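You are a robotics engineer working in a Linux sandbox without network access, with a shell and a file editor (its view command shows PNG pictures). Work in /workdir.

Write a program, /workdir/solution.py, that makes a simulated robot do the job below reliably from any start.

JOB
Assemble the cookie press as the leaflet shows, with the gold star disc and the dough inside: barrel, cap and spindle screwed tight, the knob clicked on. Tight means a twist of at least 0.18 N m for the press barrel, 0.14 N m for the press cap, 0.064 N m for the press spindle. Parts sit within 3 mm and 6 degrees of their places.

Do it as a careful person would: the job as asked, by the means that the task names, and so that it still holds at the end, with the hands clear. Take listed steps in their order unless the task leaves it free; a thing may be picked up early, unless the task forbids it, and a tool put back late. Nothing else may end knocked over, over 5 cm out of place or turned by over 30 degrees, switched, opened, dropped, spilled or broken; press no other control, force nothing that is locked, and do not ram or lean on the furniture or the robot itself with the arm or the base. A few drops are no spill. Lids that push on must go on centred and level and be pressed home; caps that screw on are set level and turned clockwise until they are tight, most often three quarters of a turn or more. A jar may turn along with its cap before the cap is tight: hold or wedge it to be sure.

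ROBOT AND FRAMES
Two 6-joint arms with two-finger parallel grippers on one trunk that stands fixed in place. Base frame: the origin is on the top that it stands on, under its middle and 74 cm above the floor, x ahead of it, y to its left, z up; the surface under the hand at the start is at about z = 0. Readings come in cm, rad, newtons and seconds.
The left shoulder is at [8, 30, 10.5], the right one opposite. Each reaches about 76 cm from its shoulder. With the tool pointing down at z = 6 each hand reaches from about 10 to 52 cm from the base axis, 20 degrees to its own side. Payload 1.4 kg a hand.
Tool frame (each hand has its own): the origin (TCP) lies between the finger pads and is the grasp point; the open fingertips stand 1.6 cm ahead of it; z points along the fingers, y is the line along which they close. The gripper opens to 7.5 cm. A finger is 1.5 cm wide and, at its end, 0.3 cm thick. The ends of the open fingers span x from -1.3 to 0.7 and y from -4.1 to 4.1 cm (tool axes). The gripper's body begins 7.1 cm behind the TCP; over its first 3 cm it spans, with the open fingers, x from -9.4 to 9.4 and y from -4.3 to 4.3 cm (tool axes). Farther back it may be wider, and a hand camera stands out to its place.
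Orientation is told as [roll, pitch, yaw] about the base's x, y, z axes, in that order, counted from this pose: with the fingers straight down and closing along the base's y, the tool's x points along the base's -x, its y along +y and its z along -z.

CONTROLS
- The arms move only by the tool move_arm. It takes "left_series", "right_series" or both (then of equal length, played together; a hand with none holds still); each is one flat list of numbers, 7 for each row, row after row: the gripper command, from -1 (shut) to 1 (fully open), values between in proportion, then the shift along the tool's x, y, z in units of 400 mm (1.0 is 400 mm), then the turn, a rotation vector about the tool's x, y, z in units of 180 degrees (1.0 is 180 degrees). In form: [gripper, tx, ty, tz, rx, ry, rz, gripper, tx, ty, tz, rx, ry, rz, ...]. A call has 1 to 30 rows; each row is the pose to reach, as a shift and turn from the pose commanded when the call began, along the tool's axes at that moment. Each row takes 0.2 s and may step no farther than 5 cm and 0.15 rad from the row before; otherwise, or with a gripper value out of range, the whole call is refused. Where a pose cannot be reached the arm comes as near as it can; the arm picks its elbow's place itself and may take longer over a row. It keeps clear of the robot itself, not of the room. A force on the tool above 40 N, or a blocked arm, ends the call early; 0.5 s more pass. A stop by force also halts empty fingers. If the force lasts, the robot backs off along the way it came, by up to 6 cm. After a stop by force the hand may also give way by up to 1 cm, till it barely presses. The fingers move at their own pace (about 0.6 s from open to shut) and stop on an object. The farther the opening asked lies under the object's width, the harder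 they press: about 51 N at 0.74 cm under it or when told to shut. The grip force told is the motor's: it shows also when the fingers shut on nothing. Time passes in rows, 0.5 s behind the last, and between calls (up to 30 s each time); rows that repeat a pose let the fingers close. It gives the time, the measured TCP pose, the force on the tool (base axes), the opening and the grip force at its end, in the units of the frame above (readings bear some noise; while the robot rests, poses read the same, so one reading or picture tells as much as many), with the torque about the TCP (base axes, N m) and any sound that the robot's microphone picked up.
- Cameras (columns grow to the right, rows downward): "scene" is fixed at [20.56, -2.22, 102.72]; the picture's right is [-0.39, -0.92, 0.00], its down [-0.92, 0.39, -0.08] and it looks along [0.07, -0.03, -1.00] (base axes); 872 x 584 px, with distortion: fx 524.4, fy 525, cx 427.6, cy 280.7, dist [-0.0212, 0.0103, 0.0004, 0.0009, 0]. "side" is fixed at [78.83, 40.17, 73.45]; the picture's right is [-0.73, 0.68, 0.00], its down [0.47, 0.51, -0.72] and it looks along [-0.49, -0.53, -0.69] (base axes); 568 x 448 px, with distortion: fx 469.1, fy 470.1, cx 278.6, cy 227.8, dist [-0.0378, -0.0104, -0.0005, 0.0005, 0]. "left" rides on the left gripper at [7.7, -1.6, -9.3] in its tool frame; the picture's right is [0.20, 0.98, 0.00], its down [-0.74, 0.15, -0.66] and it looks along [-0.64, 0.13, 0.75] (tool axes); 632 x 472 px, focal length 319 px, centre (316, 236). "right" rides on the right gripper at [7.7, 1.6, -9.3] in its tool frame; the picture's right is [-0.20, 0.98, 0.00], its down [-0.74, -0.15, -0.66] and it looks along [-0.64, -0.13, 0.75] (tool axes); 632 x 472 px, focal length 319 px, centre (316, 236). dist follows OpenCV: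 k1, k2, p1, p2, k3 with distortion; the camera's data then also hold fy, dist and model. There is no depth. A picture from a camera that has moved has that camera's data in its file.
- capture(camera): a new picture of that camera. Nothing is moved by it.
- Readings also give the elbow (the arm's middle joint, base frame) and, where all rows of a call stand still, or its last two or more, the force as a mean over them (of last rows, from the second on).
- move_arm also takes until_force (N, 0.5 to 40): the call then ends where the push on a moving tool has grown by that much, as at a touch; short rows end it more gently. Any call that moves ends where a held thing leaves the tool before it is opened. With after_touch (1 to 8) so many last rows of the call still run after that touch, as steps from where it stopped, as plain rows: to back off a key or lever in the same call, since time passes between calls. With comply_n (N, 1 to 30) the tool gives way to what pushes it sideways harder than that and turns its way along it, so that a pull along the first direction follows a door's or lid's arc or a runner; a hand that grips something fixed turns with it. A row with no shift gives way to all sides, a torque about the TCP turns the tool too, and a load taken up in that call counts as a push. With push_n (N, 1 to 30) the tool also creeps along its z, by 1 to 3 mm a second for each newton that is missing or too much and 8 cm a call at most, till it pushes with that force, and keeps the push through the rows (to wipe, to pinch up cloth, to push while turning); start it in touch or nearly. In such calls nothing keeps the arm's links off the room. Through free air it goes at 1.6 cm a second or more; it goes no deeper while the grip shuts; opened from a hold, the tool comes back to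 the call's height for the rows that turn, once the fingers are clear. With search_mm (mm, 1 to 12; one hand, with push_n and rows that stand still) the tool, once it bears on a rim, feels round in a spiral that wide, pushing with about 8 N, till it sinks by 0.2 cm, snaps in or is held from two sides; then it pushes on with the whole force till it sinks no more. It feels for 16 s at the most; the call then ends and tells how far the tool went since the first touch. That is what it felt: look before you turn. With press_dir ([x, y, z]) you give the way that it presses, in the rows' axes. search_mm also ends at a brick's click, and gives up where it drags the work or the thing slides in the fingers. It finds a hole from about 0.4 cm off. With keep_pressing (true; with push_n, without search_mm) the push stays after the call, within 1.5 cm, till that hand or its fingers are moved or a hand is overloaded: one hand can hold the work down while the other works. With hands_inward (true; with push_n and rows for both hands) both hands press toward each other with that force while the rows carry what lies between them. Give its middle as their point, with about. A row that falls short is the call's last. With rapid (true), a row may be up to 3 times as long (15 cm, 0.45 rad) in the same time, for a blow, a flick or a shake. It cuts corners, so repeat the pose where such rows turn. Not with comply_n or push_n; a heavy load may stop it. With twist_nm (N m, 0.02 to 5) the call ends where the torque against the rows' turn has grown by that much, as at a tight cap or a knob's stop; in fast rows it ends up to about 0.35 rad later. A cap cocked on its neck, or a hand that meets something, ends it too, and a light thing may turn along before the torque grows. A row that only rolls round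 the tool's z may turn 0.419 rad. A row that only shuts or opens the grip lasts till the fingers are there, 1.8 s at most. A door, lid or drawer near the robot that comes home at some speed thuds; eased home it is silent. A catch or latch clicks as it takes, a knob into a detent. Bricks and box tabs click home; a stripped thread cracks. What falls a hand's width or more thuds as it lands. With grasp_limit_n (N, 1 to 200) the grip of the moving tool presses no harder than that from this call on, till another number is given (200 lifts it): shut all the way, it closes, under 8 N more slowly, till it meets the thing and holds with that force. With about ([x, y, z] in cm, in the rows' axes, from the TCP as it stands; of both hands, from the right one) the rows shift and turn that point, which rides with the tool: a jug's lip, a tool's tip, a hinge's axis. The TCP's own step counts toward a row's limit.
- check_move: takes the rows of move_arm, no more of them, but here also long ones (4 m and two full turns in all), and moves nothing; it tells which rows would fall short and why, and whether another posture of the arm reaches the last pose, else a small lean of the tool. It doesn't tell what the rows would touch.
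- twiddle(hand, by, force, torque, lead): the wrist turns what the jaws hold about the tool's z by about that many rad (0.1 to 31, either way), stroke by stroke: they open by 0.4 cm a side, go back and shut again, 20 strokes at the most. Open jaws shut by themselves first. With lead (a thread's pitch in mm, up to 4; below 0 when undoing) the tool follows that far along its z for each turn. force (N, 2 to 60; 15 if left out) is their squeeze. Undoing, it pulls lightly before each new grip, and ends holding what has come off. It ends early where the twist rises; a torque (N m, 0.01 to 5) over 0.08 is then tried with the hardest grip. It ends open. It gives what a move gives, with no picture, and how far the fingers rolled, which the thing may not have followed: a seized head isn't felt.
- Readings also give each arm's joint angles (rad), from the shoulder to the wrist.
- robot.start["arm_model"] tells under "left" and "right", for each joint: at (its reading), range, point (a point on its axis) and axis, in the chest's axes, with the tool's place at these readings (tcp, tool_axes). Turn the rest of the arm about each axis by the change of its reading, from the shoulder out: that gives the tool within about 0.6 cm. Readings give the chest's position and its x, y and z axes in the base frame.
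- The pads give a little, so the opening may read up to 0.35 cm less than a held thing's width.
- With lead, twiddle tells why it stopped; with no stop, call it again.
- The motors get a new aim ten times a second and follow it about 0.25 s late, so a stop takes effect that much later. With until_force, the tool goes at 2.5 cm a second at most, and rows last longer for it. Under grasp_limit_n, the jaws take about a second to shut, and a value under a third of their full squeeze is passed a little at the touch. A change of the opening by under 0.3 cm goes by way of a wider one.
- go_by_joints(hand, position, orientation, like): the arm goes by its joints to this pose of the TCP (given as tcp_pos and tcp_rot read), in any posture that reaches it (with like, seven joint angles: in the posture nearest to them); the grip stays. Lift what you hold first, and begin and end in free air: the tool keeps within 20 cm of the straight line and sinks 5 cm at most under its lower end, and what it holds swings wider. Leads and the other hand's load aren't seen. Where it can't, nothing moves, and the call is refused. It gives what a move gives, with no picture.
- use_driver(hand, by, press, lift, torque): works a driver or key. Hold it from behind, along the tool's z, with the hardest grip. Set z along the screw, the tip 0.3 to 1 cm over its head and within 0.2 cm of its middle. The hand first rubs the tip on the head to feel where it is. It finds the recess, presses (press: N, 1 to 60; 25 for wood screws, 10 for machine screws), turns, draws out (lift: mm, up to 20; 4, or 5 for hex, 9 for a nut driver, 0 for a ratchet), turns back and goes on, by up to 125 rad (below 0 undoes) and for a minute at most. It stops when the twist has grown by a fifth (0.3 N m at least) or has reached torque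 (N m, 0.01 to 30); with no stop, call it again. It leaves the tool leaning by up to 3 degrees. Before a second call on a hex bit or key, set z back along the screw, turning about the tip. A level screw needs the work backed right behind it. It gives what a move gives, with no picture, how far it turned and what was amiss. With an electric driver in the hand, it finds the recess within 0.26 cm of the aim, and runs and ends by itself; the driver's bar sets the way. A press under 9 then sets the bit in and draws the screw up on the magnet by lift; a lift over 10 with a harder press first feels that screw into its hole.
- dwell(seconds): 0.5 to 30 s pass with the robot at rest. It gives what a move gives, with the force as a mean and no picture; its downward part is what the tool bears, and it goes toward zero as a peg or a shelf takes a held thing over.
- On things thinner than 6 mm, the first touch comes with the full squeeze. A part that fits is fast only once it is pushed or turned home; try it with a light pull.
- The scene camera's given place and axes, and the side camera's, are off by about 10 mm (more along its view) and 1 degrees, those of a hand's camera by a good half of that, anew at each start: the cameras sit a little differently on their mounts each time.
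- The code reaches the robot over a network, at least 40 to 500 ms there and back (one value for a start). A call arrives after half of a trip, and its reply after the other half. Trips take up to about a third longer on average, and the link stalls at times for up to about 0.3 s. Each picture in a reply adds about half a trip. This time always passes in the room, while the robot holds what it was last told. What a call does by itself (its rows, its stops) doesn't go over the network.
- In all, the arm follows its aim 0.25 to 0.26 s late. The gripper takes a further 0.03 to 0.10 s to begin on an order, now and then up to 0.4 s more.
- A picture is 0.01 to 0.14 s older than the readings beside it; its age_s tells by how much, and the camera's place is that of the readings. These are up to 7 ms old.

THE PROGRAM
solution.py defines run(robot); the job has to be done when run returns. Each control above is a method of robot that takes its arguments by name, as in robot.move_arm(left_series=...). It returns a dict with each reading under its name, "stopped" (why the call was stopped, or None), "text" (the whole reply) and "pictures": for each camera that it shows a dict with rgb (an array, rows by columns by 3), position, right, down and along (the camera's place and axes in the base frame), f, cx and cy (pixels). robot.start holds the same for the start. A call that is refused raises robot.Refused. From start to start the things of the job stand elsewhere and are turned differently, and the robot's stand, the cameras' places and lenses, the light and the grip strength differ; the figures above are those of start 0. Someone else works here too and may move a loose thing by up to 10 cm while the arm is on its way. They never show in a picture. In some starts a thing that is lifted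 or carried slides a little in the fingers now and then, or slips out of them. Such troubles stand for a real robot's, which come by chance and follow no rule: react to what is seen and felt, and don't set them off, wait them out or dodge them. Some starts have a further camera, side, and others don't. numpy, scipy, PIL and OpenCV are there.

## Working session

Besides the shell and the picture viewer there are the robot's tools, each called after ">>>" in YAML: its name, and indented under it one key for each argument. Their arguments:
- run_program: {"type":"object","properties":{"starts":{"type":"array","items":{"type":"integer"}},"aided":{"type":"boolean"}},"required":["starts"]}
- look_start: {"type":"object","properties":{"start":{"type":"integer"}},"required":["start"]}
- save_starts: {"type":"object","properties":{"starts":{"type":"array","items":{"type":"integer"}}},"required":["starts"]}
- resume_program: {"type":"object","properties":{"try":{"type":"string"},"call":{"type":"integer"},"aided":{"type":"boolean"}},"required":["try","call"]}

Start 0 reads:
clock: 0.0
left_tcp_pos: [39.95, 29.41, 10.8]
left_tcp_rot: [-0.014, 0.002, 0.002]
left_wrist_force: [1.1, -0.4, 0.1]
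left_wrist_torque: [-0.03, 0.05, 0.0]
left_width: 7.5
left_gripper_force: 0.1
left_joint angles: [0.009, 0.438, 0.0, 1.358, 1.349, 1.557, 0.012]
left_elbow: [19.25, 29.87, 34.54]
right_tcp_pos: [39.89, -29.47, 12.06]
right_tcp_rot: [0.01, 0.016, -0.009]
right_wrist_force: [-0.5, 0.1, -0.5]
right_wrist_torque: [0.0, -0.03, -0.02]
right_width: 7.49
right_gripper_force: 0.1
right_joint angles: [0.009, 0.45, 0.0, 1.292, 1.415, 1.56, 0.017]
right_elbow: [19.64, -29.8, 34.06]
chest position: [-0.01, -0.01, 10.49]
chest axes: [[1.0, 0.0, 0.0], [0.0, 1.0, 0.0], [0.0, 0.0, 1.0]]
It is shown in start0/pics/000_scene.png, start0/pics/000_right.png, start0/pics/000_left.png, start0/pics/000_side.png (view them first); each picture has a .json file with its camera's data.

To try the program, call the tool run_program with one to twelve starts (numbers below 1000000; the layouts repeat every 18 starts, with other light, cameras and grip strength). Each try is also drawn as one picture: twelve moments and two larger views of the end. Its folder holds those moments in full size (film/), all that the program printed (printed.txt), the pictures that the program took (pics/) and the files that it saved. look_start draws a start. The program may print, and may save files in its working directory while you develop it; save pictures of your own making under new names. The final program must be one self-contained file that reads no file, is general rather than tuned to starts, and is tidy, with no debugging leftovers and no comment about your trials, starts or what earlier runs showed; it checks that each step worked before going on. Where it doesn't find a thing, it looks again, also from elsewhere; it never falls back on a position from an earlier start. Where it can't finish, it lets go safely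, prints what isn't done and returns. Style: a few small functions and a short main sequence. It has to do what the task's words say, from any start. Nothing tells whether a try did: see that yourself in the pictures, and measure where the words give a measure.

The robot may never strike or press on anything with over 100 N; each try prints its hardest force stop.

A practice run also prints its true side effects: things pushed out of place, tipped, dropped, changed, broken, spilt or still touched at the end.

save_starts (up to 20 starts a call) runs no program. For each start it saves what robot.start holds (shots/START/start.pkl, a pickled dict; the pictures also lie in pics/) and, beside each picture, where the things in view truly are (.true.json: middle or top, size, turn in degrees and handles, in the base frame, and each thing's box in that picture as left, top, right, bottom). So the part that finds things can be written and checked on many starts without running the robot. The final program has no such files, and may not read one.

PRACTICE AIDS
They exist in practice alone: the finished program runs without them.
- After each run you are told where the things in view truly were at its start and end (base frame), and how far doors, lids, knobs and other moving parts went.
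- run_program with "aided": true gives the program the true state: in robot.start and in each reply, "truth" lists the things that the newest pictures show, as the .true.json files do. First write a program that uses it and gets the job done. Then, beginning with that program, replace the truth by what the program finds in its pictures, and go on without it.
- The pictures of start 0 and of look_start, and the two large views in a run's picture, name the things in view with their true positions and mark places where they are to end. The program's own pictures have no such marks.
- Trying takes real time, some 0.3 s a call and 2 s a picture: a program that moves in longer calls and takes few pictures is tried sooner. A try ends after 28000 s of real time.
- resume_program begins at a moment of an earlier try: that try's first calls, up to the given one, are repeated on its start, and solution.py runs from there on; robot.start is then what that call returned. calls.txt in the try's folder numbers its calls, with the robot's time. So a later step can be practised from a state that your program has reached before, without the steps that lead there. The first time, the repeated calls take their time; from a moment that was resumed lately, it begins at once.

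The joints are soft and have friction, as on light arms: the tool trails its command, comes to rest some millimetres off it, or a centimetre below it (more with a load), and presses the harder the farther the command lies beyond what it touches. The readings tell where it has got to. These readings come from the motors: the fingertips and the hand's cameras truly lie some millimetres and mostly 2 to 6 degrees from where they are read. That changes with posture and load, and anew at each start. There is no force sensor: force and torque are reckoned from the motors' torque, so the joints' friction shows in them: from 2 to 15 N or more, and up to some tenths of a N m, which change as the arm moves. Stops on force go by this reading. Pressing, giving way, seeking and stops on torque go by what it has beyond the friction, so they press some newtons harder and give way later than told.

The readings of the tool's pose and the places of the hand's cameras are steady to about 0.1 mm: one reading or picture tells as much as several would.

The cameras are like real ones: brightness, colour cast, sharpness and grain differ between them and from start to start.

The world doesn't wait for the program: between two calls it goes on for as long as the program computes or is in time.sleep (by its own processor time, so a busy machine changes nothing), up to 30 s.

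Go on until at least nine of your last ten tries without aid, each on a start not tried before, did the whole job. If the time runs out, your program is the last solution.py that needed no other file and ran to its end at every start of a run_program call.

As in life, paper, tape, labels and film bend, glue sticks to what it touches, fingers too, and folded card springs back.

```bash
cd /workdir; ls -laR . | head -60; nproc; free -g; python3 -V; cat start0/pics/*.json
```

```text
.:
total 16
drwxr-xr-x  4 agent agent 4096 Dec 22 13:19 .
drwxr-xr-x 22 root  root  4096 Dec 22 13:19 ..
drwxr-xr-x  2 agent agent 4096 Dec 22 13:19 pics
drwxr-xr-x  3 agent agent 4096 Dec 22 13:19 start0

./pics:
total 8
drwxr-xr-x 2 agent agent 4096 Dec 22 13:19 .
drwxr-xr-x 4 agent agent 4096 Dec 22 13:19 ..

./start0:
total 12
drwxr-xr-x 3 agent agent 4096 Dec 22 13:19 .
drwxr-xr-x 4 agent agent 4096 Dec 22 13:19 ..
drwxr-xr-x 2 agent agent 4096 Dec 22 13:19 pics

./start0/pics:
total 1656
drwxr-xr-x 2 agent agent   4096 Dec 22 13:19 .
drwxr-xr-x 3 agent agent   4096 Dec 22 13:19 ..
-rw-r--r-- 1 agent agent    196 Jan  1  1970 000_left.json
-rw-r--r-- 1 agent agent 334042 Jan  1  1970 000_left.png
-rw-r--r-- 1 agent agent    194 Jan  1  1970 000_right.json
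-rw-r--r-- 1 agent agent 337240 Jan  1  1970 000_right.png
-rw-r--r-- 1 agent agent    272 Jan  1  1970 000_scene.json
-rw-r--r-- 1 agent agent 629490 Jan  1  1970 000_scene.png
-rw-r--r-- 1 agent agent    275 Jan  1  1970 000_side.json
-rw-r--r-- 1 agent agent 360738 Jan  1  1970 000_side.png
2
               total        used        free      shared  buff/cache   available
Mem:               3           0           3           0           0           3
Swap:              0           0           0
Python 3.13.15
{"position": [32.25, 27.93, 20.16], "right": [-0.2056, 0.9785, -0.0144], "down": [0.7393, 0.1649, 0.6528], "along": [0.6411, 0.1236, -0.7574], "f": 319.1, "cx": 316.0, "cy": 236.0, "age_s": 0.112}{"position": [32.27, -27.86, 21.43], "right": [0.212, 0.9773, 0.0046], "down": [0.747, -0.1652, 0.644], "along": [0.6302, -0.1331, -0.7649], "f": 319.1, "cx": 316.0, "cy": 236.0, "age_s": 0.129}{"position": [20.56, -2.22, 102.72], "right": [-0.3872, -0.922, 0.0], "down": [-0.9192, 0.386, -0.0782], "along": [0.0721, -0.0303, -0.9969], "f": 524.4, "cx": 427.6, "cy": 280.7, "fy": 525.0, "dist": [-0.0212, 0.0103, 0.0004, 0.0009, 0], "model": "radial", "age_s": 0.13}{"position": [78.83, 40.17, 73.45], "right": [-0.7327, 0.6805, 0.0], "down": [0.4701, 0.5062, -0.7231], "along": [-0.4921, -0.5298, -0.6908], "f": 469.1, "cx": 278.6, "cy": 227.8, "fy": 470.1, "dist": [-0.0378, -0.0104, -0.0005, 0.0005, 0], "model": "radial", "age_s": 0.121}
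```

View /workdir/start0/pics/000_scene.png

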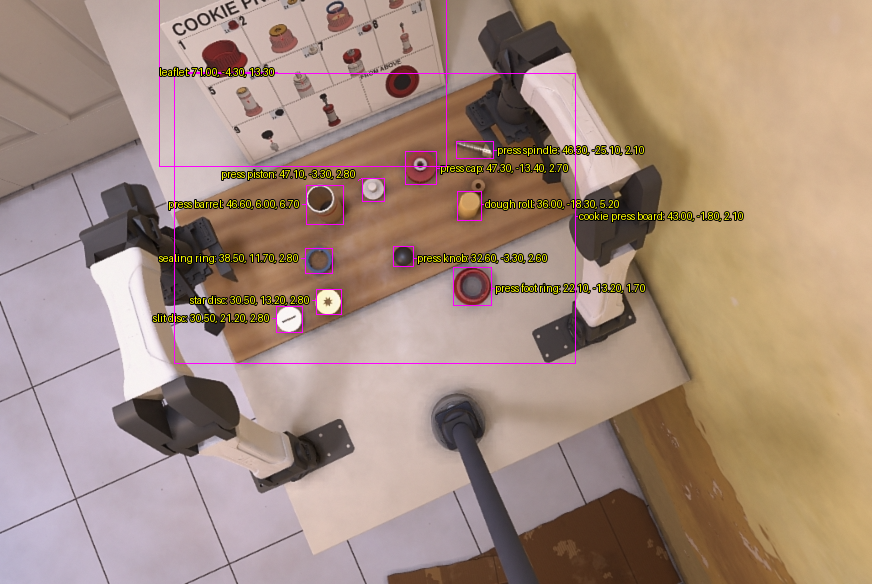

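View /workdir/start0/pics/000_right.png

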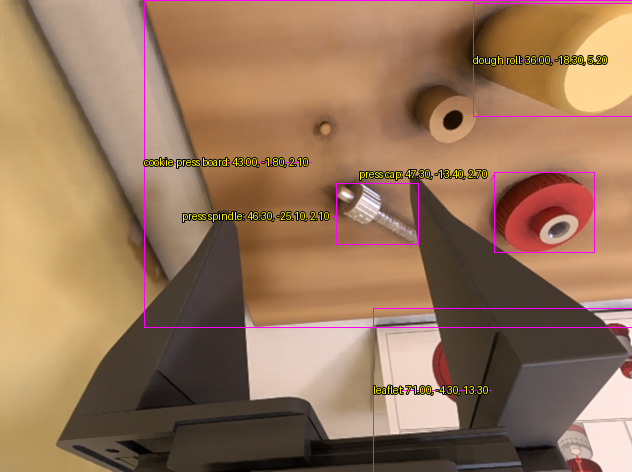

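View /workdir/start0/pics/000_left.png

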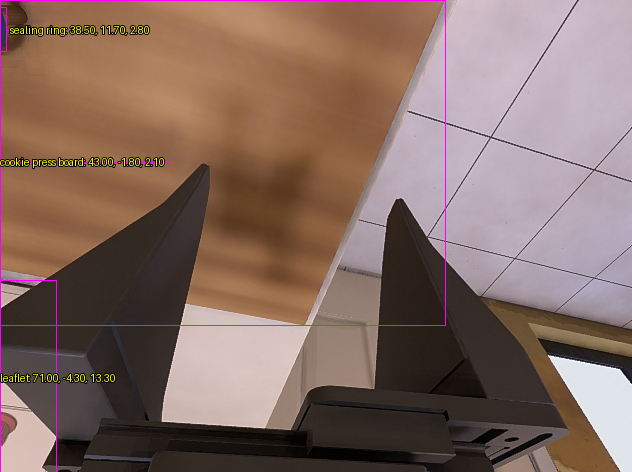

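View /workdir/start0/pics/000_side.png

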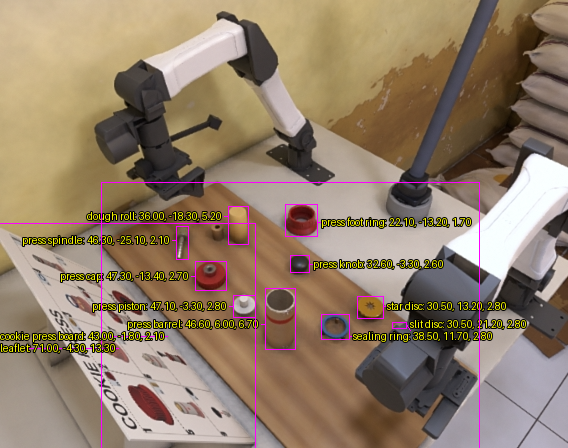

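>>> save_starts:
  starts: [0,1,2,3,4,5,6,7,8,9,10,11,12,13,14,15,16,17]

```text
shots/0: start.pkl, pics/000_scene.true.json, pics/000_right.true.json, pics/000_left.true.json, pics/000_side.true.json
shots/1: start.pkl, pics/000_scene.true.json, pics/000_right.true.json, pics/000_left.true.json, pics/000_side.true.json
shots/2: start.pkl, pics/000_scene.true.json, pics/000_right.true.json, pics/000_left.true.json, pics/000_side.true.json
shots/3: start.pkl, pics/000_scene.true.json, pics/000_right.true.json, pics/000_left.true.json, pics/000_side.true.json
shots/4: start.pkl, pics/000_scene.true.json, pics/000_right.true.json, pics/000_left.true.json, pics/000_side.true.json
shots/5: start.pkl, pics/000_scene.true.json, pics/000_right.true.json, pics/000_left.true.json, pics/000_side.true.json
shots/6: start.pkl, pics/000_scene.true.json, pics/000_right.true.json, pics/000_left.true.json, pics/000_side.true.json
shots/7: start.pkl, pics/000_scene.true.json, pics/000_right.true.json, pics/000_left.true.json, pics/000_side.true.json
shots/8: start.pkl, pics/000_scene.true.json, pics/000_right.true.json, pics/000_left.true.json, pics/000_side.true.json
shots/9: start.pkl, pics/000_scene.true.json, pics/000_right.true.json, pics/000_left.true.json, pics/000_side.true.json
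shots/10: start.pkl, pics/000_scene.true.json, pics/000_right.true.json, pics/000_left.true.json, pics/000_side.true.json
shots/11: start.pkl, pics/000_scene.true.json, pics/000_right.true.json, pics/000_left.true.json, pics/000_side.true.json
shots/12: start.pkl, pics/000_scene.true.json, pics/000_right.true.json, pics/000_left.true.json, pics/000_side.true.json
shots/13: start.pkl, pics/000_scene.true.json, pics/000_right.true.json, pics/000_left.true.json, pics/000_side.true.json
shots/14: start.pkl, pics/000_scene.true.json, pics/000_right.true.json, pics/000_left.true.json, pics/000_side.true.json
shots/15: start.pkl, pics/000_scene.true.json, pics/000_right.true.json, pics/000_left.true.json, pics/000_side.true.json
shots/16: start.pkl, pics/000_scene.true.json, pics/000_right.true.json, pics/000_left.true.json, pics/000_side.true.json
shots/17: start.pkl, pics/000_scene.true.json, pics/000_right.true.json, pics/000_left.true.json, pics/000_side.true.json
```

```bash
cd /workdir; ls shots/0 shots/0/pics; cat shots/0/pics/000_scene.true.json; python3 -c "
import pickle
s=pickle.load(open('shots/0/start.pkl','rb'))
for k,v in s.items():
    if k!='pictures': print(k,':',v)
for k,v in s['pictures'].items(): print(k,{a:(b if a!='rgb' else b.shape) for a,b in v.items()})
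"; pip list 2>/dev/null
```

```text
shots/0:
pics
start.pkl

shots/0/pics:
000_left.json
000_left.png
000_left.true.json
000_right.json
000_right.png
000_right.true.json
000_scene.json
000_scene.png
000_scene.true.json
000_side.json
000_side.png
000_side.true.json
{"time_s": 0.0, "things": [{"name": "press foot ring", "centre": [22.1, -13.2, 1.7], "size": [7.4, 7.4, 3.4], "yaw": -160.0, "tilt": 0, "foot_top_z": [0.0, 3.4], "box": [453, 267, 491, 305]}, {"name": "star disc", "centre": [30.5, 13.2, 2.8], "size": [4.9, 4.9, 0.4], "yaw": -90.0, "tilt": 0, "foot_top_z": [2.6, 3.0], "box": [316, 289, 341, 314]}, {"name": "sealing ring", "centre": [38.5, 11.7, 2.8], "size": [4.9, 4.9, 0.4], "yaw": -90.0, "tilt": 0, "foot_top_z": [2.6, 3.0], "box": [305, 248, 332, 273]}, {"name": "dough roll", "centre": [36.0, -18.3, 5.2], "size": [3.7, 3.7, 8.0], "yaw": 89.0, "tilt": 0, "foot_top_z": [1.2, 9.2], "box": [457, 191, 481, 220]}, {"name": "press piston", "centre": [47.1, -3.3, 2.8], "size": [4.2, 4.2, 3.1], "yaw": -122.0, "tilt": 0, "foot_top_z": [1.2, 4.3], "box": [362, 178, 384, 201]}, {"name": "press barrel", "centre": [46.6, 6.0, 6.7], "size": [5.0, 5.0, 11.0], "yaw": -138.0, "tilt": 0, "foot_top_z": [1.2, 12.2], "box": [306, 185, 343, 224]}, {"name": "press cap", "centre": [47.3, -13.4, 2.7], "size": [5.9, 5.9, 3.0], "yaw": -4.0, "tilt": 0, "foot_top_z": [1.2, 4.2], "box": [405, 151, 436, 184]}, {"name": "press spindle", "centre": [46.3, -25.1, 2.1], "size": [2.3, 2.3, 8.5], "yaw": -44.0, "tilt": 83, "foot_top_z": [0.2, 4.1], "box": [456, 141, 493, 158]}, {"name": "press knob", "centre": [32.6, -3.3, 2.6], "size": [3.8, 3.8, 2.8], "yaw": 131.0, "tilt": 0, "foot_top_z": [1.2, 4.0], "box": [393, 246, 413, 266]}, {"name": "slit disc", "centre": [30.5, 21.2, 2.8], "size": [4.9, 4.9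, 0.4], "yaw": -90.0, "tilt": 0, "foot_top_z": [2.6, 3.0], "box": [276, 306, 302, 332]}, {"name": "cookie press board", "centre": [43.0, -1.8, 2.1], "size": [72.0, 32.0, 4.2], "yaw": -90.0, "tilt": 0, "foot_top_z": [0.0, 4.2], "box": [174, 73, 575, 363]}, {"name": "leaflet", "centre": [71.0, -4.3, 13.3], "size": [42.0, 19.3, 26.5], "yaw": -91.0, "tilt": 0, "foot_top_z": [0.0, 26.5], "box": [159, -25, 446, 166]}]}stopped : None
text : clock: 0.0
left_tcp_pos: [39.95, 29.41, 10.8]
left_tcp_rot: [-0.014, 0.002, 0.002]
left_wrist_force: [1.1, -0.4, 0.1]
left_wrist_torque: [-0.03, 0.05, 0.0]
left_width: 7.5
left_gripper_force: 0.1
left_joint angles: [0.009, 0.438, 0.0, 1.358, 1.349, 1.557, 0.012]
left_elbow: [19.25, 29.87, 34.54]
right_tcp_pos: [39.89, -29.47, 12.06]
right_tcp_rot: [0.01, 0.016, -0.009]
right_wrist_force: [-0.5, 0.1, -0.5]
right_wrist_torque: [0.0, -0.03, -0.02]
right_width: 7.49
right_gripper_force: 0.1
right_joint angles: [0.009, 0.45, 0.0, 1.292, 1.415, 1.56, 0.017]
right_elbow: [19.64, -29.8, 34.06]
chest position: [-0.01, -0.01, 10.49]
chest axes: [[1.0, 0.0, 0.0], [0.0, 1.0, 0.0], [0.0, 0.0, 1.0]]
clock : 0.0
left_tcp_pos : [39.95, 29.41, 10.8]
left_tcp_rot : [-0.014, 0.002, 0.002]
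left_wrist_force : [1.1, -0.4, 0.1]
left_wrist_torque : [-0.03, 0.05, 0.0]
left_width : 7.5
left_gripper_force : 0.1
left_joint angles : [0.009, 0.438, 0.0, 1.358, 1.349, 1.557, 0.012]
left_elbow : [19.25, 29.87, 34.54]
right_tcp_pos : [39.89, -29.47, 12.06]
right_tcp_rot : [0.01, 0.016, -0.009]
right_wrist_force : [-0.5, 0.1, -0.5]
right_wrist_torque : [0.0, -0.03, -0.02]
right_width : 7.49
right_gripper_force : 0.1
right_joint angles : [0.009, 0.45, 0.0, 1.292, 1.415, 1.56, 0.017]
right_elbow : [19.64, -29.8, 34.06]
chest position : [-0.01, -0.01, 10.49]
chest axes : [[1.0, 0.0, 0.0], [0.0, 1.0, 0.0], [0.0, 0.0, 1.0]]
arm_model : {'left': {'at': [0.00942, 0.43755, 0.0, 1.35752, 1.34862, 1.55753, 0.01187], 'range': [[-2.58309, 3.01942], [-1.53589, 2.05949], [0.0, 0.0], [0.03491, 3.05433], [-1.53589, 1.53589], [0.03491, 3.10669], [-2.05949, 2.05949]], 'point': [[6.0, 30.0, -4.09], [8.0, 29.98, 0.0], [8.0, 29.98, 0.0], [19.18, 29.87, 23.92], [44.4, 29.64, 24.32], [48.34, 29.6, 16.91], [44.38, 29.59, 13.39]], 'axis': [[0.0, 0.0, -1.0], [0.0094, 1.0, 0.0], [0.0, 0.0, 0.0], [0.0094, 1.0, 0.0], [0.0094, 1.0, 0.0], [1.0, -0.0094, -0.002], [0.0021, 0.0133, 0.9999]], 'slides': [False, False, False, False, False, False, False], 'tcp': [39.95, 29.41, 0.3], 'tool_axes': [[-1.0, -0.0024, 0.0022], [-0.0025, 0.9999, -0.0133], [-0.0021, -0.0133, -0.9999]]}, 'right': {'at': [0.00873, 0.45064, 0.0, 1.29085, 1.41529, 1.56085, 0.01815], 'range': [[-2.58309, 3.01942], [-1.53589, 2.05949], [0.0, 0.0], [0.03491, 3.05433], [-1.53589, 1.53589], [0.03491, 3.10669], [-2.05949, 2.05949]], 'point': [[6.0, -30.0, -4.09], [8.0, -29.98, 0.0], [8.0, -29.98, 0.0], [19.5, -29.88, 23.77], [44.66, -29.66, 25.52], [48.5, -29.63, 18.06], [44.49, -29.63, 14.59]], 'axis': [[0.0, 0.0, 1.0], [-0.0087, 1.0, 0.0],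 [0.0, 0.0, 0.0], [-0.0087, 1.0, 0.0], [-0.0087, 1.0, 0.0], [-0.9998, -0.0087, 0.0152], [-0.0153, 0.0098, -0.9998]], 'slides': [False, False, False, False, False, False, False], 'tcp': [39.89, -29.46, 1.56], 'tool_axes': [[-0.9998, 0.0094, 0.0154], [0.0096, 0.9999, 0.0097], [-0.0153, 0.0098, -0.9998]]}}
scene {'position': array([ 20.56,  -2.22, 102.72]), 'right': array([-0.3872, -0.922 ,  0.    ]), 'down': array([-0.9192,  0.386 , -0.0782]), 'along': array([ 0.0721, -0.0303, -0.9969]), 'f': 524.4, 'cx': 427.6, 'cy': 280.7, 'fy': 525.0, 'dist': array([-0.0212,  0.0103,  0.0004,  0.0009,  0.    ]), 'model': 'radial', 'age_s': 0.13, 'rgb': (584, 872, 3)}
right {'position': array([ 32.27, -27.86,  21.43]), 'right': array([0.212 , 0.9773, 0.0046]), 'down': array([ 0.747 , -0.1652,  0.644 ]), 'along': array([ 0.6302, -0.1331, -0.7649]), 'f': 319.1, 'cx': 316.0, 'cy': 236.0, 'age_s': 0.129, 'rgb': (472, 632, 3)}
left {'position': array([32.25, 27.93, 20.16]), 'right': array([-0.2056,  0.9785, -0.0144]), 'down': array([0.7393, 0.1649, 0.6528]), 'along': array([ 0.6411,  0.1236, -0.7574]), 'f': 319.1, 'cx': 316.0, 'cy': 236.0, 'age_s': 0.112, 'rgb': (472, 632, 3)}
side {'position': array([78.83, 40.17, 73.45]), 'right': array([-0.7327,  0.6805,  0.    ]), 'down': array([ 0.4701,  0.5062, -0.7231]), 'along': array([-0.4921, -0.5298, -0.6908]), 'f': 469.1, 'cx': 278.6, 'cy': 227.8, 'fy': 470.1, 'dist': array([-0.0378, -0.0104, -0.0005,  0.0005,  0.    ]), 'model': 'radial', 'age_s': 0.121, 'rgb': (448, 568, 3)}
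```

```bash
cd /workdir; mkdir -p v; python3 -c "
import pickle,json,cv2,numpy as np
ims=[]
for i in range(18):
    s=pickle.load(open(f'shots/{i}/start.pkl','rb'))
    p=s['pictures']
    print(i,list(p),p['scene']['rgb'].shape,p['scene']['position'],p['scene']['f'],p['right']['rgb'].shape,p['right']['f'],s['left_tcp_pos'],s['right_tcp_pos'], p['side']['position'] if 'side' in p else '')
    t=json.load(open(f'shots/{i}/pics/000_scene.true.json'))
    print('   ',[(x['name'].replace('press ','')[:6],x['centre'][:2],x['yaw']) for x in t['things']])
    ims.append(cv2.resize(p['scene']['rgb'][...,::-1],(872,584)))
for k in range(3):
    cv2.imwrite(f'v/sc{k}.png',np.vstack([np.hstack(ims[k*6+j*2:k*6+j*2+2]) for j in range(3)]))
"; python3 -c "
import numpy,scipy,cv2,PIL;print(numpy.__version__,scipy.__version__,cv2.__version__)
import matplotlib"; which gcc g++ cc
```

```text
0 ['scene', 'right', 'left', 'side'] (584, 872, 3) [ 20.56  -2.22 102.72] 524.4 (472, 632, 3) 319.1 [39.95, 29.41, 10.8] [39.89, -29.47, 12.06] [78.83 40.17 73.45]
    [('foot r', [22.1, -13.2], -160.0), ('star d', [30.5, 13.2], -90.0), ('sealin', [38.5, 11.7], -90.0), ('dough ', [36.0, -18.3], 89.0), ('piston', [47.1, -3.3], -122.0), ('barrel', [46.6, 6.0], -138.0), ('cap', [47.3, -13.4], -4.0), ('spindl', [46.3, -25.1], -44.0), ('knob', [32.6, -3.3], 131.0), ('slit d', [30.5, 21.2], -90.0), ('cookie', [43.0, -1.8], -90.0), ('leafle', [71.0, -4.3], -91.0)]
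1 ['scene', 'right', 'left', 'side'] (584, 872, 3) [16.28 18.36 98.93] 766.8 (472, 632, 3) 319.1 [39.8, 29.55, 11.67] [39.65, -29.56, 12.24] [88.08 12.79 69.09]
    [('foot r', [20.1, -8.6], -56.0), ('star d', [25.7, 13.6], -91.0), ('sealin', [33.7, 12.0], -91.0), ('dough ', [23.8, 2.8], -5.0), ('piston', [43.6, -19.7], 30.0), ('barrel', [43.9, 18.0], 14.0), ('cap', [16.6, -22.6], 95.0), ('spindl', [27.2, -36.2], -48.0), ('knob', [40.0, 3.1], 178.0), ('slit d', [25.8, 21.6], -91.0), ('cookie', [37.9, -1.6], -91.0), ('leafle', [66.0, -2.8], -90.0)]
2 ['scene', 'right', 'left', 'side'] (584, 872, 3) [ 14.78   9.52 104.33] 744.9 (472, 632, 3) 319.1 [39.66, 29.52, 11.52] [39.85, -29.47, 12.05] [ 91.7   33.94 117.65]
    [('foot r', [28.2, -10.0], 148.0), ('star d', [30.5, 13.2], -90.0), ('sealin', [38.5, 11.7], -90.0), ('dough ', [45.8, 0.0], 69.0), ('piston', [38.3, -13.8], 152.0), ('barrel', [45.0, 22.2], 160.0), ('cap', [23.8, -35.4], 35.0), ('spindl', [31.3, -24.6], -20.0), ('knob', [20.8, -0.7], 105.0), ('slit d', [30.5, 21.2], -90.0), ('cookie', [43.0, -1.8], -90.0), ('leafle', [71.0, -2.8], -90.0)]
3 ['scene', 'right', 'left', 'side'] (584, 872, 3) [ 4.86 12.76 99.68] 640.0 (472, 632, 3) 319.1 [39.69, 29.5, 11.59] [39.94, -29.45, 12.05] [77.48  6.93 88.41]
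    [('foot r', [21.4, -24.0], -169.0), ('star d', [30.5, 13.2], -90.0), ('sealin', [38.5, 11.7], -90.0), ('dough ', [33.7, -29.9], -167.0), ('piston', [21.8, 8.7], -39.0), ('barrel', [18.3, 1.5], -92.0), ('cap', [25.2, -35.4], -146.0), ('spindl', [33.4, -12.3], 32.0), ('knob', [34.6, 2.6], -36.0), ('slit d', [30.5, 21.2], -90.0), ('cookie', [43.0, -1.8], -90.0), ('leafle', [70.4, -3.6], -90.0)]
4 ['scene', 'right', 'left', 'side'] (584, 872, 3) [ 12.56   2.25 102.81] 643.9 (472, 632, 3) 319.1 [39.67, 29.42, 12.25] [39.96, -29.47, 12.03] [102.39  43.18 101.43]
    [('foot r', [21.2, -11.4], 34.0), ('star d', [30.5, 13.2], -90.0), ('sealin', [38.5, 11.7], -90.0), ('dough ', [23.9, 4.4], -156.0), ('piston', [32.7, -32.7], 55.0), ('barrel', [46.3, 19.4], -158.0), ('cap', [49.4, -10.5], -22.0), ('spindl', [36.9, -5.1], -13.0), ('knob', [43.5, -36.5], 83.0), ('slit d', [30.5, 21.2], -90.0), ('cookie', [43.0, -1.8], -90.0), ('leafle', [70.9, -10.1], -88.0)]
5 ['scene', 'right', 'left', 'side'] (584, 872, 3) [ 20.82   9.6  100.99] 713.5 (472, 632, 3) 319.1 [39.69, 29.46, 11.57] [39.85, -29.5, 12.05] [94.67 20.58 74.84]
    [('foot r', [36.3, 3.0], -107.0), ('star d', [30.5, 13.2], -90.0), ('sealin', [38.5, 11.7], -90.0), ('dough ', [21.1, -16.8], 89.0), ('piston', [46.2, -33.2], 10.0), ('barrel', [19.7, 0.1], -91.0), ('cap', [35.6, -16.0], -61.0), ('spindl', [38.5, -32.7], 180.0), ('knob', [19.2, -35.6], -100.0), ('slit d', [30.5, 21.2], -90.0), ('cookie', [43.0, -1.8], -90.0), ('leafle', [71.0, -2.8], -90.0)]
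6 ['scene', 'right', 'left', 'side'] (584, 872, 3) [ 13.05  12.31 100.85] 749.1 (472, 632, 3) 319.1 [39.87, 29.43, 11.37] [39.86, -29.45, 11.97] [84.77  9.81 81.43]
    [('foot r', [21.9, -1.2], 22.0), ('star d', [30.5, 13.2], -90.0), ('sealin', [38.5, 11.7], -90.0), ('dough ', [43.1, -35.7], -40.0), ('piston', [42.1, -13.6], -138.0), ('barrel', [44.8, 2.8], -98.0), ('cap', [27.2, -37.1], -126.0), ('spindl', [44.0, 10.1], -40.0), ('knob', [25.2, -13.0], 9.0), ('slit d', [30.5, 21.2], -90.0), ('cookie', [43.0, -1.8], -90.0), ('leafle', [71.0, -2.8], -90.0)]
7 ['scene', 'right', 'left', 'side'] (584, 872, 3) [ 10.07  -3.83 102.92] 632.7 (472, 632, 3) 319.1 [39.85, 29.46, 12.56] [39.46, -29.58, 12.57] [89.67 31.09 71.29]
    [('foot r', [28.1, -8.2], 84.0), ('star d', [30.5, 13.2], -90.0), ('sealin', [38.5, 11.7], -90.0), ('dough ', [44.8, 6.8], -23.0), ('piston', [34.0, 2.8], -43.0), ('barrel', [45.9, 21.6], 2.0), ('cap', [23.7, -30.8], -123.0), ('spindl', [49.2, -19.2], 164.0), ('knob', [42.0, -3.4], -160.0), ('slit d', [30.5, 21.2], -90.0), ('cookie', [43.0, -1.8], -90.0), ('leafle', [71.3, -4.9], -91.0)]
8 ['scene', 'right', 'left', 'side'] (584, 872, 3) [ 10.39   4.51 102.9 ] 681.0 (472, 632, 3) 319.1 [39.69, 29.44, 12.25] [39.87, -29.54, 12.01] [91.56 -5.87 84.21]
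    [('foot r', [28.7, -6.3], 78.0), ('star d', [35.5, 13.2], -90.0), ('sealin', [43.5, 11.7], -90.0), ('dough ', [26.6, -20.8], -117.0), ('piston', [30.8, 3.0], 62.0), ('barrel', [40.3, 28.8], -99.0), ('cap', [26.9, -29.3], 145.0), ('spindl', [46.2, -27.0], -111.0), ('knob', [49.8, -18.2], -43.0), ('slit d', [35.5, 21.2], -90.0), ('cookie', [48.0, -1.8], -90.0), ('leafle', [76.0, -2.8], -90.0)]
9 ['scene', 'right', 'left', 'side'] (584, 872, 3) [ 7.25 14.08 97.02] 740.6 (472, 632, 3) 319.1 [39.84, 29.53, 11.59] [39.8, -29.51, 12.06] [ 84.46  38.4  115.97]
    [('foot r', [33.5, -33.6], -163.0), ('star d', [29.8, 13.7], -90.0), ('sealin', [37.8, 12.2], -90.0), ('dough ', [44.4, 11.8], -102.0), ('piston', [27.5, -12.3], -126.0), ('barrel', [48.3, -2.9], -46.0), ('cap', [45.2, -18.7], -106.0), ('spindl', [22.9, -31.1], 134.0), ('knob', [36.3, -14.2], -22.0), ('slit d', [29.8, 21.7], -90.0), ('cookie', [42.2, -1.3], -90.0), ('leafle', [70.1, -4.5], -90.0)]
10 ['scene', 'right', 'left', 'side'] (584, 872, 3) [ 11.28   0.38 100.23] 644.0 (472, 632, 3) 319.1 [39.46, 29.43, 13.92] [39.86, -29.5, 12.12] [99.81 -7.47 69.6 ]
    [('foot r', [29.8, 3.4], 121.0), ('star d', [30.5, 13.2], -90.0), ('sealin', [38.5, 11.7], -90.0), ('dough ', [46.5, -21.7], 76.0), ('piston', [36.0, -39.0], -130.0), ('barrel', [37.6, 27.4], 153.0), ('cap', [39.9, -27.1], -88.0), ('spindl', [23.8, -30.2], 121.0), ('knob', [47.9, 4.0], -13.0), ('slit d', [30.5, 21.2], -90.0), ('cookie', [43.0, -1.8], -90.0), ('leafle', [71.0, -2.8], -90.0)]
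11 ['scene', 'right', 'left', 'side'] (584, 872, 3) [ 3.26 -8.82 97.38] 609.2 (472, 632, 3) 319.1 [39.87, 29.41, 11.81] [39.83, -29.51, 12.04] [103.06  20.01  61.58]
    [('foot r', [27.7, -10.6], -115.0), ('star d', [35.5, 13.2], -90.0), ('sealin', [43.5, 11.7], -90.0), ('dough ', [48.9, -16.7], -31.0), ('piston', [29.1, -20.9], -71.0), ('barrel', [48.4, 21.0], 9.0), ('cap', [44.2, -27.9], -19.0), ('spindl', [28.5, -2.0], -103.0), ('knob', [47.1, -37.3], 81.0), ('slit d', [35.5, 21.2], -90.0), ('cookie', [48.0, -1.8], -90.0), ('leafle', [76.2, -3.9], -88.0)]
12 ['scene', 'right', 'left', 'side'] (584, 872, 3) [ 22.07   2.6  100.4 ] 672.5 (472, 632, 3) 319.1 [39.71, 29.47, 11.62] [39.95, -29.52, 12.07] [84.22 45.06 61.19]
    [('foot r', [31.5, -12.6], -97.0), ('star d', [30.5, 13.2], -90.0), ('sealin', [38.5, 11.7], -90.0), ('dough ', [28.5, 4.0], -5.0), ('piston', [37.4, 4.6], -34.0), ('barrel', [46.9, 21.9], 60.0), ('cap', [44.8, -9.9], -81.0), ('spindl', [26.4, -37.0], 109.0), ('knob', [21.9, -19.8], -119.0), ('slit d', [30.5, 21.2], -90.0), ('cookie', [43.0, -1.8], -90.0), ('leafle', [71.2, -4.7], -93.0)]
13 ['scene', 'right', 'left', 'side'] (584, 872, 3) [-1.32 13.79 95.96] 771.3 (472, 632, 3) 319.1 [39.77, 29.41, 11.56] [39.77, -29.5, 12.07] [79.75 31.26 67.48]
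    [('foot r', [41.1, 2.6], -97.0), ('star d', [25.5, 13.2], -90.0), ('sealin', [33.5, 11.7], -90.0), ('dough ', [16.3, 0.1], -89.0), ('piston', [41.6, -10.8], 178.0), ('barrel', [33.5, -7.1], -137.0), ('cap', [15.8, -20.9], -88.0), ('spindl', [34.5, -18.4], 100.0), ('knob', [28.0, -37.5], 180.0), ('slit d', [25.5, 21.2], -90.0), ('cookie', [38.0, -1.8], -90.0), ('leafle', [65.6, -3.7], -89.0)]
14 ['scene', 'right', 'left', 'side'] (584, 872, 3) [ 15.03  23.39 101.41] 782.5 (472, 632, 3) 319.1 [39.19, 29.54, 11.24] [39.96, -29.49, 12.59] [77.75 34.7  81.79]
    [('foot r', [34.3, -6.3], -158.0), ('star d', [30.5, 13.2], -90.0), ('sealin', [38.5, 11.7], -90.0), ('dough ', [37.0, 2.4], -167.0), ('piston', [22.6, -30.9], 127.0), ('barrel', [21.2, -1.2], -59.0), ('cap', [30.8, -21.3], -38.0), ('spindl', [20.7, 6.8], -152.0), ('knob', [44.6, -5.0], -81.0), ('slit d', [30.5, 21.2], -90.0), ('cookie', [43.0, -1.8], -90.0), ('leafle', [71.3, -2.4], -90.0)]
15 ['scene', 'right', 'left', 'side'] (584, 872, 3) [-3.510e+00 -9.000e-02  9.883e+01] 626.8 (472, 632, 3) 319.1 [39.72, 29.45, 11.57] [39.83, -29.44, 12.09] [ 79.78 -24.99  84.57]
    [('foot r', [21.0, -17.0], 45.0), ('star d', [30.5, 13.2], -90.0), ('sealin', [38.5, 11.7], -90.0), ('dough ', [48.5, 12.8], 100.0), ('piston', [28.2, -5.7], 41.0), ('barrel', [46.3, 22.7], 7.0), ('cap', [45.7, -32.9], 106.0), ('spindl', [43.4, -10.2], -44.0), ('knob', [37.6, -2.7], -51.0), ('slit d', [30.5, 21.2], -90.0), ('cookie', [43.0, -1.8], -90.0), ('leafle', [71.0, -2.8], -90.0)]
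16 ['scene', 'right', 'left', 'side'] (584, 872, 3) [ 24.77 -28.75 101.03] 458.3 (472, 632, 3) 319.1 [39.52, 29.45, 11.61] [39.86, -29.54, 12.11] [97.35 23.07 75.71]
    [('foot r', [48.7, 26.6], -63.0), ('star d', [35.5, 13.2], -90.0), ('sealin', [43.5, 11.7], -90.0), ('dough ', [51.6, 15.4], -124.0), ('piston', [46.4, -37.7], -29.0), ('barrel', [48.6, 0.5], -99.0), ('cap', [35.3, -36.2], -128.0), ('spindl', [44.2, -9.1], 122.0), ('knob', [32.7, -10.6], -53.0), ('slit d', [35.5, 21.2], -90.0), ('cookie', [48.0, -1.8], -90.0), ('leafle', [76.0, -5.8], -91.0)]
17 ['scene', 'right', 'left', 'side'] (584, 872, 3) [ 18.79  -0.97 102.12] 672.5 (472, 632, 3) 319.1 [39.91, 29.44, 11.51] [39.9, -29.6, 12.1] [93.65 27.96 66.77]
    [('foot r', [38.5, -11.2], 90.0), ('star d', [30.5, 13.2], -90.0), ('sealin', [38.5, 11.7], -90.0), ('dough ', [20.6, 4.8], -89.0), ('piston', [30.2, -13.7], -78.0), ('barrel', [47.1, 7.1], -148.0), ('cap', [33.4, -37.0], 68.0), ('spindl', [22.0, -4.4], -37.0), ('knob', [42.6, -19.5], -93.0), ('slit d', [30.5, 21.2], -90.0), ('cookie', [43.0, -1.8], -90.0), ('leafle', [71.0, -2.8], -90.0)]
2.3.5 1.16.1 4.12.0Traceback (most recent call last):
  File "<string>", line 3, in <module>
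    import matplotlib
ModuleNotFoundError: No module named 'matplotlib'
which: no gcc in (/usr/local/sbin:/usr/local/bin:/usr/sbin:/usr/bin:/sbin:/bin)
which: no g++ in (/usr/local/sbin:/usr/local/bin:/usr/sbin:/usr/bin:/sbin:/bin)
which: no cc in (/usr/local/sbin:/usr/local/bin:/usr/sbin:/usr/bin:/sbin:/bin)
```

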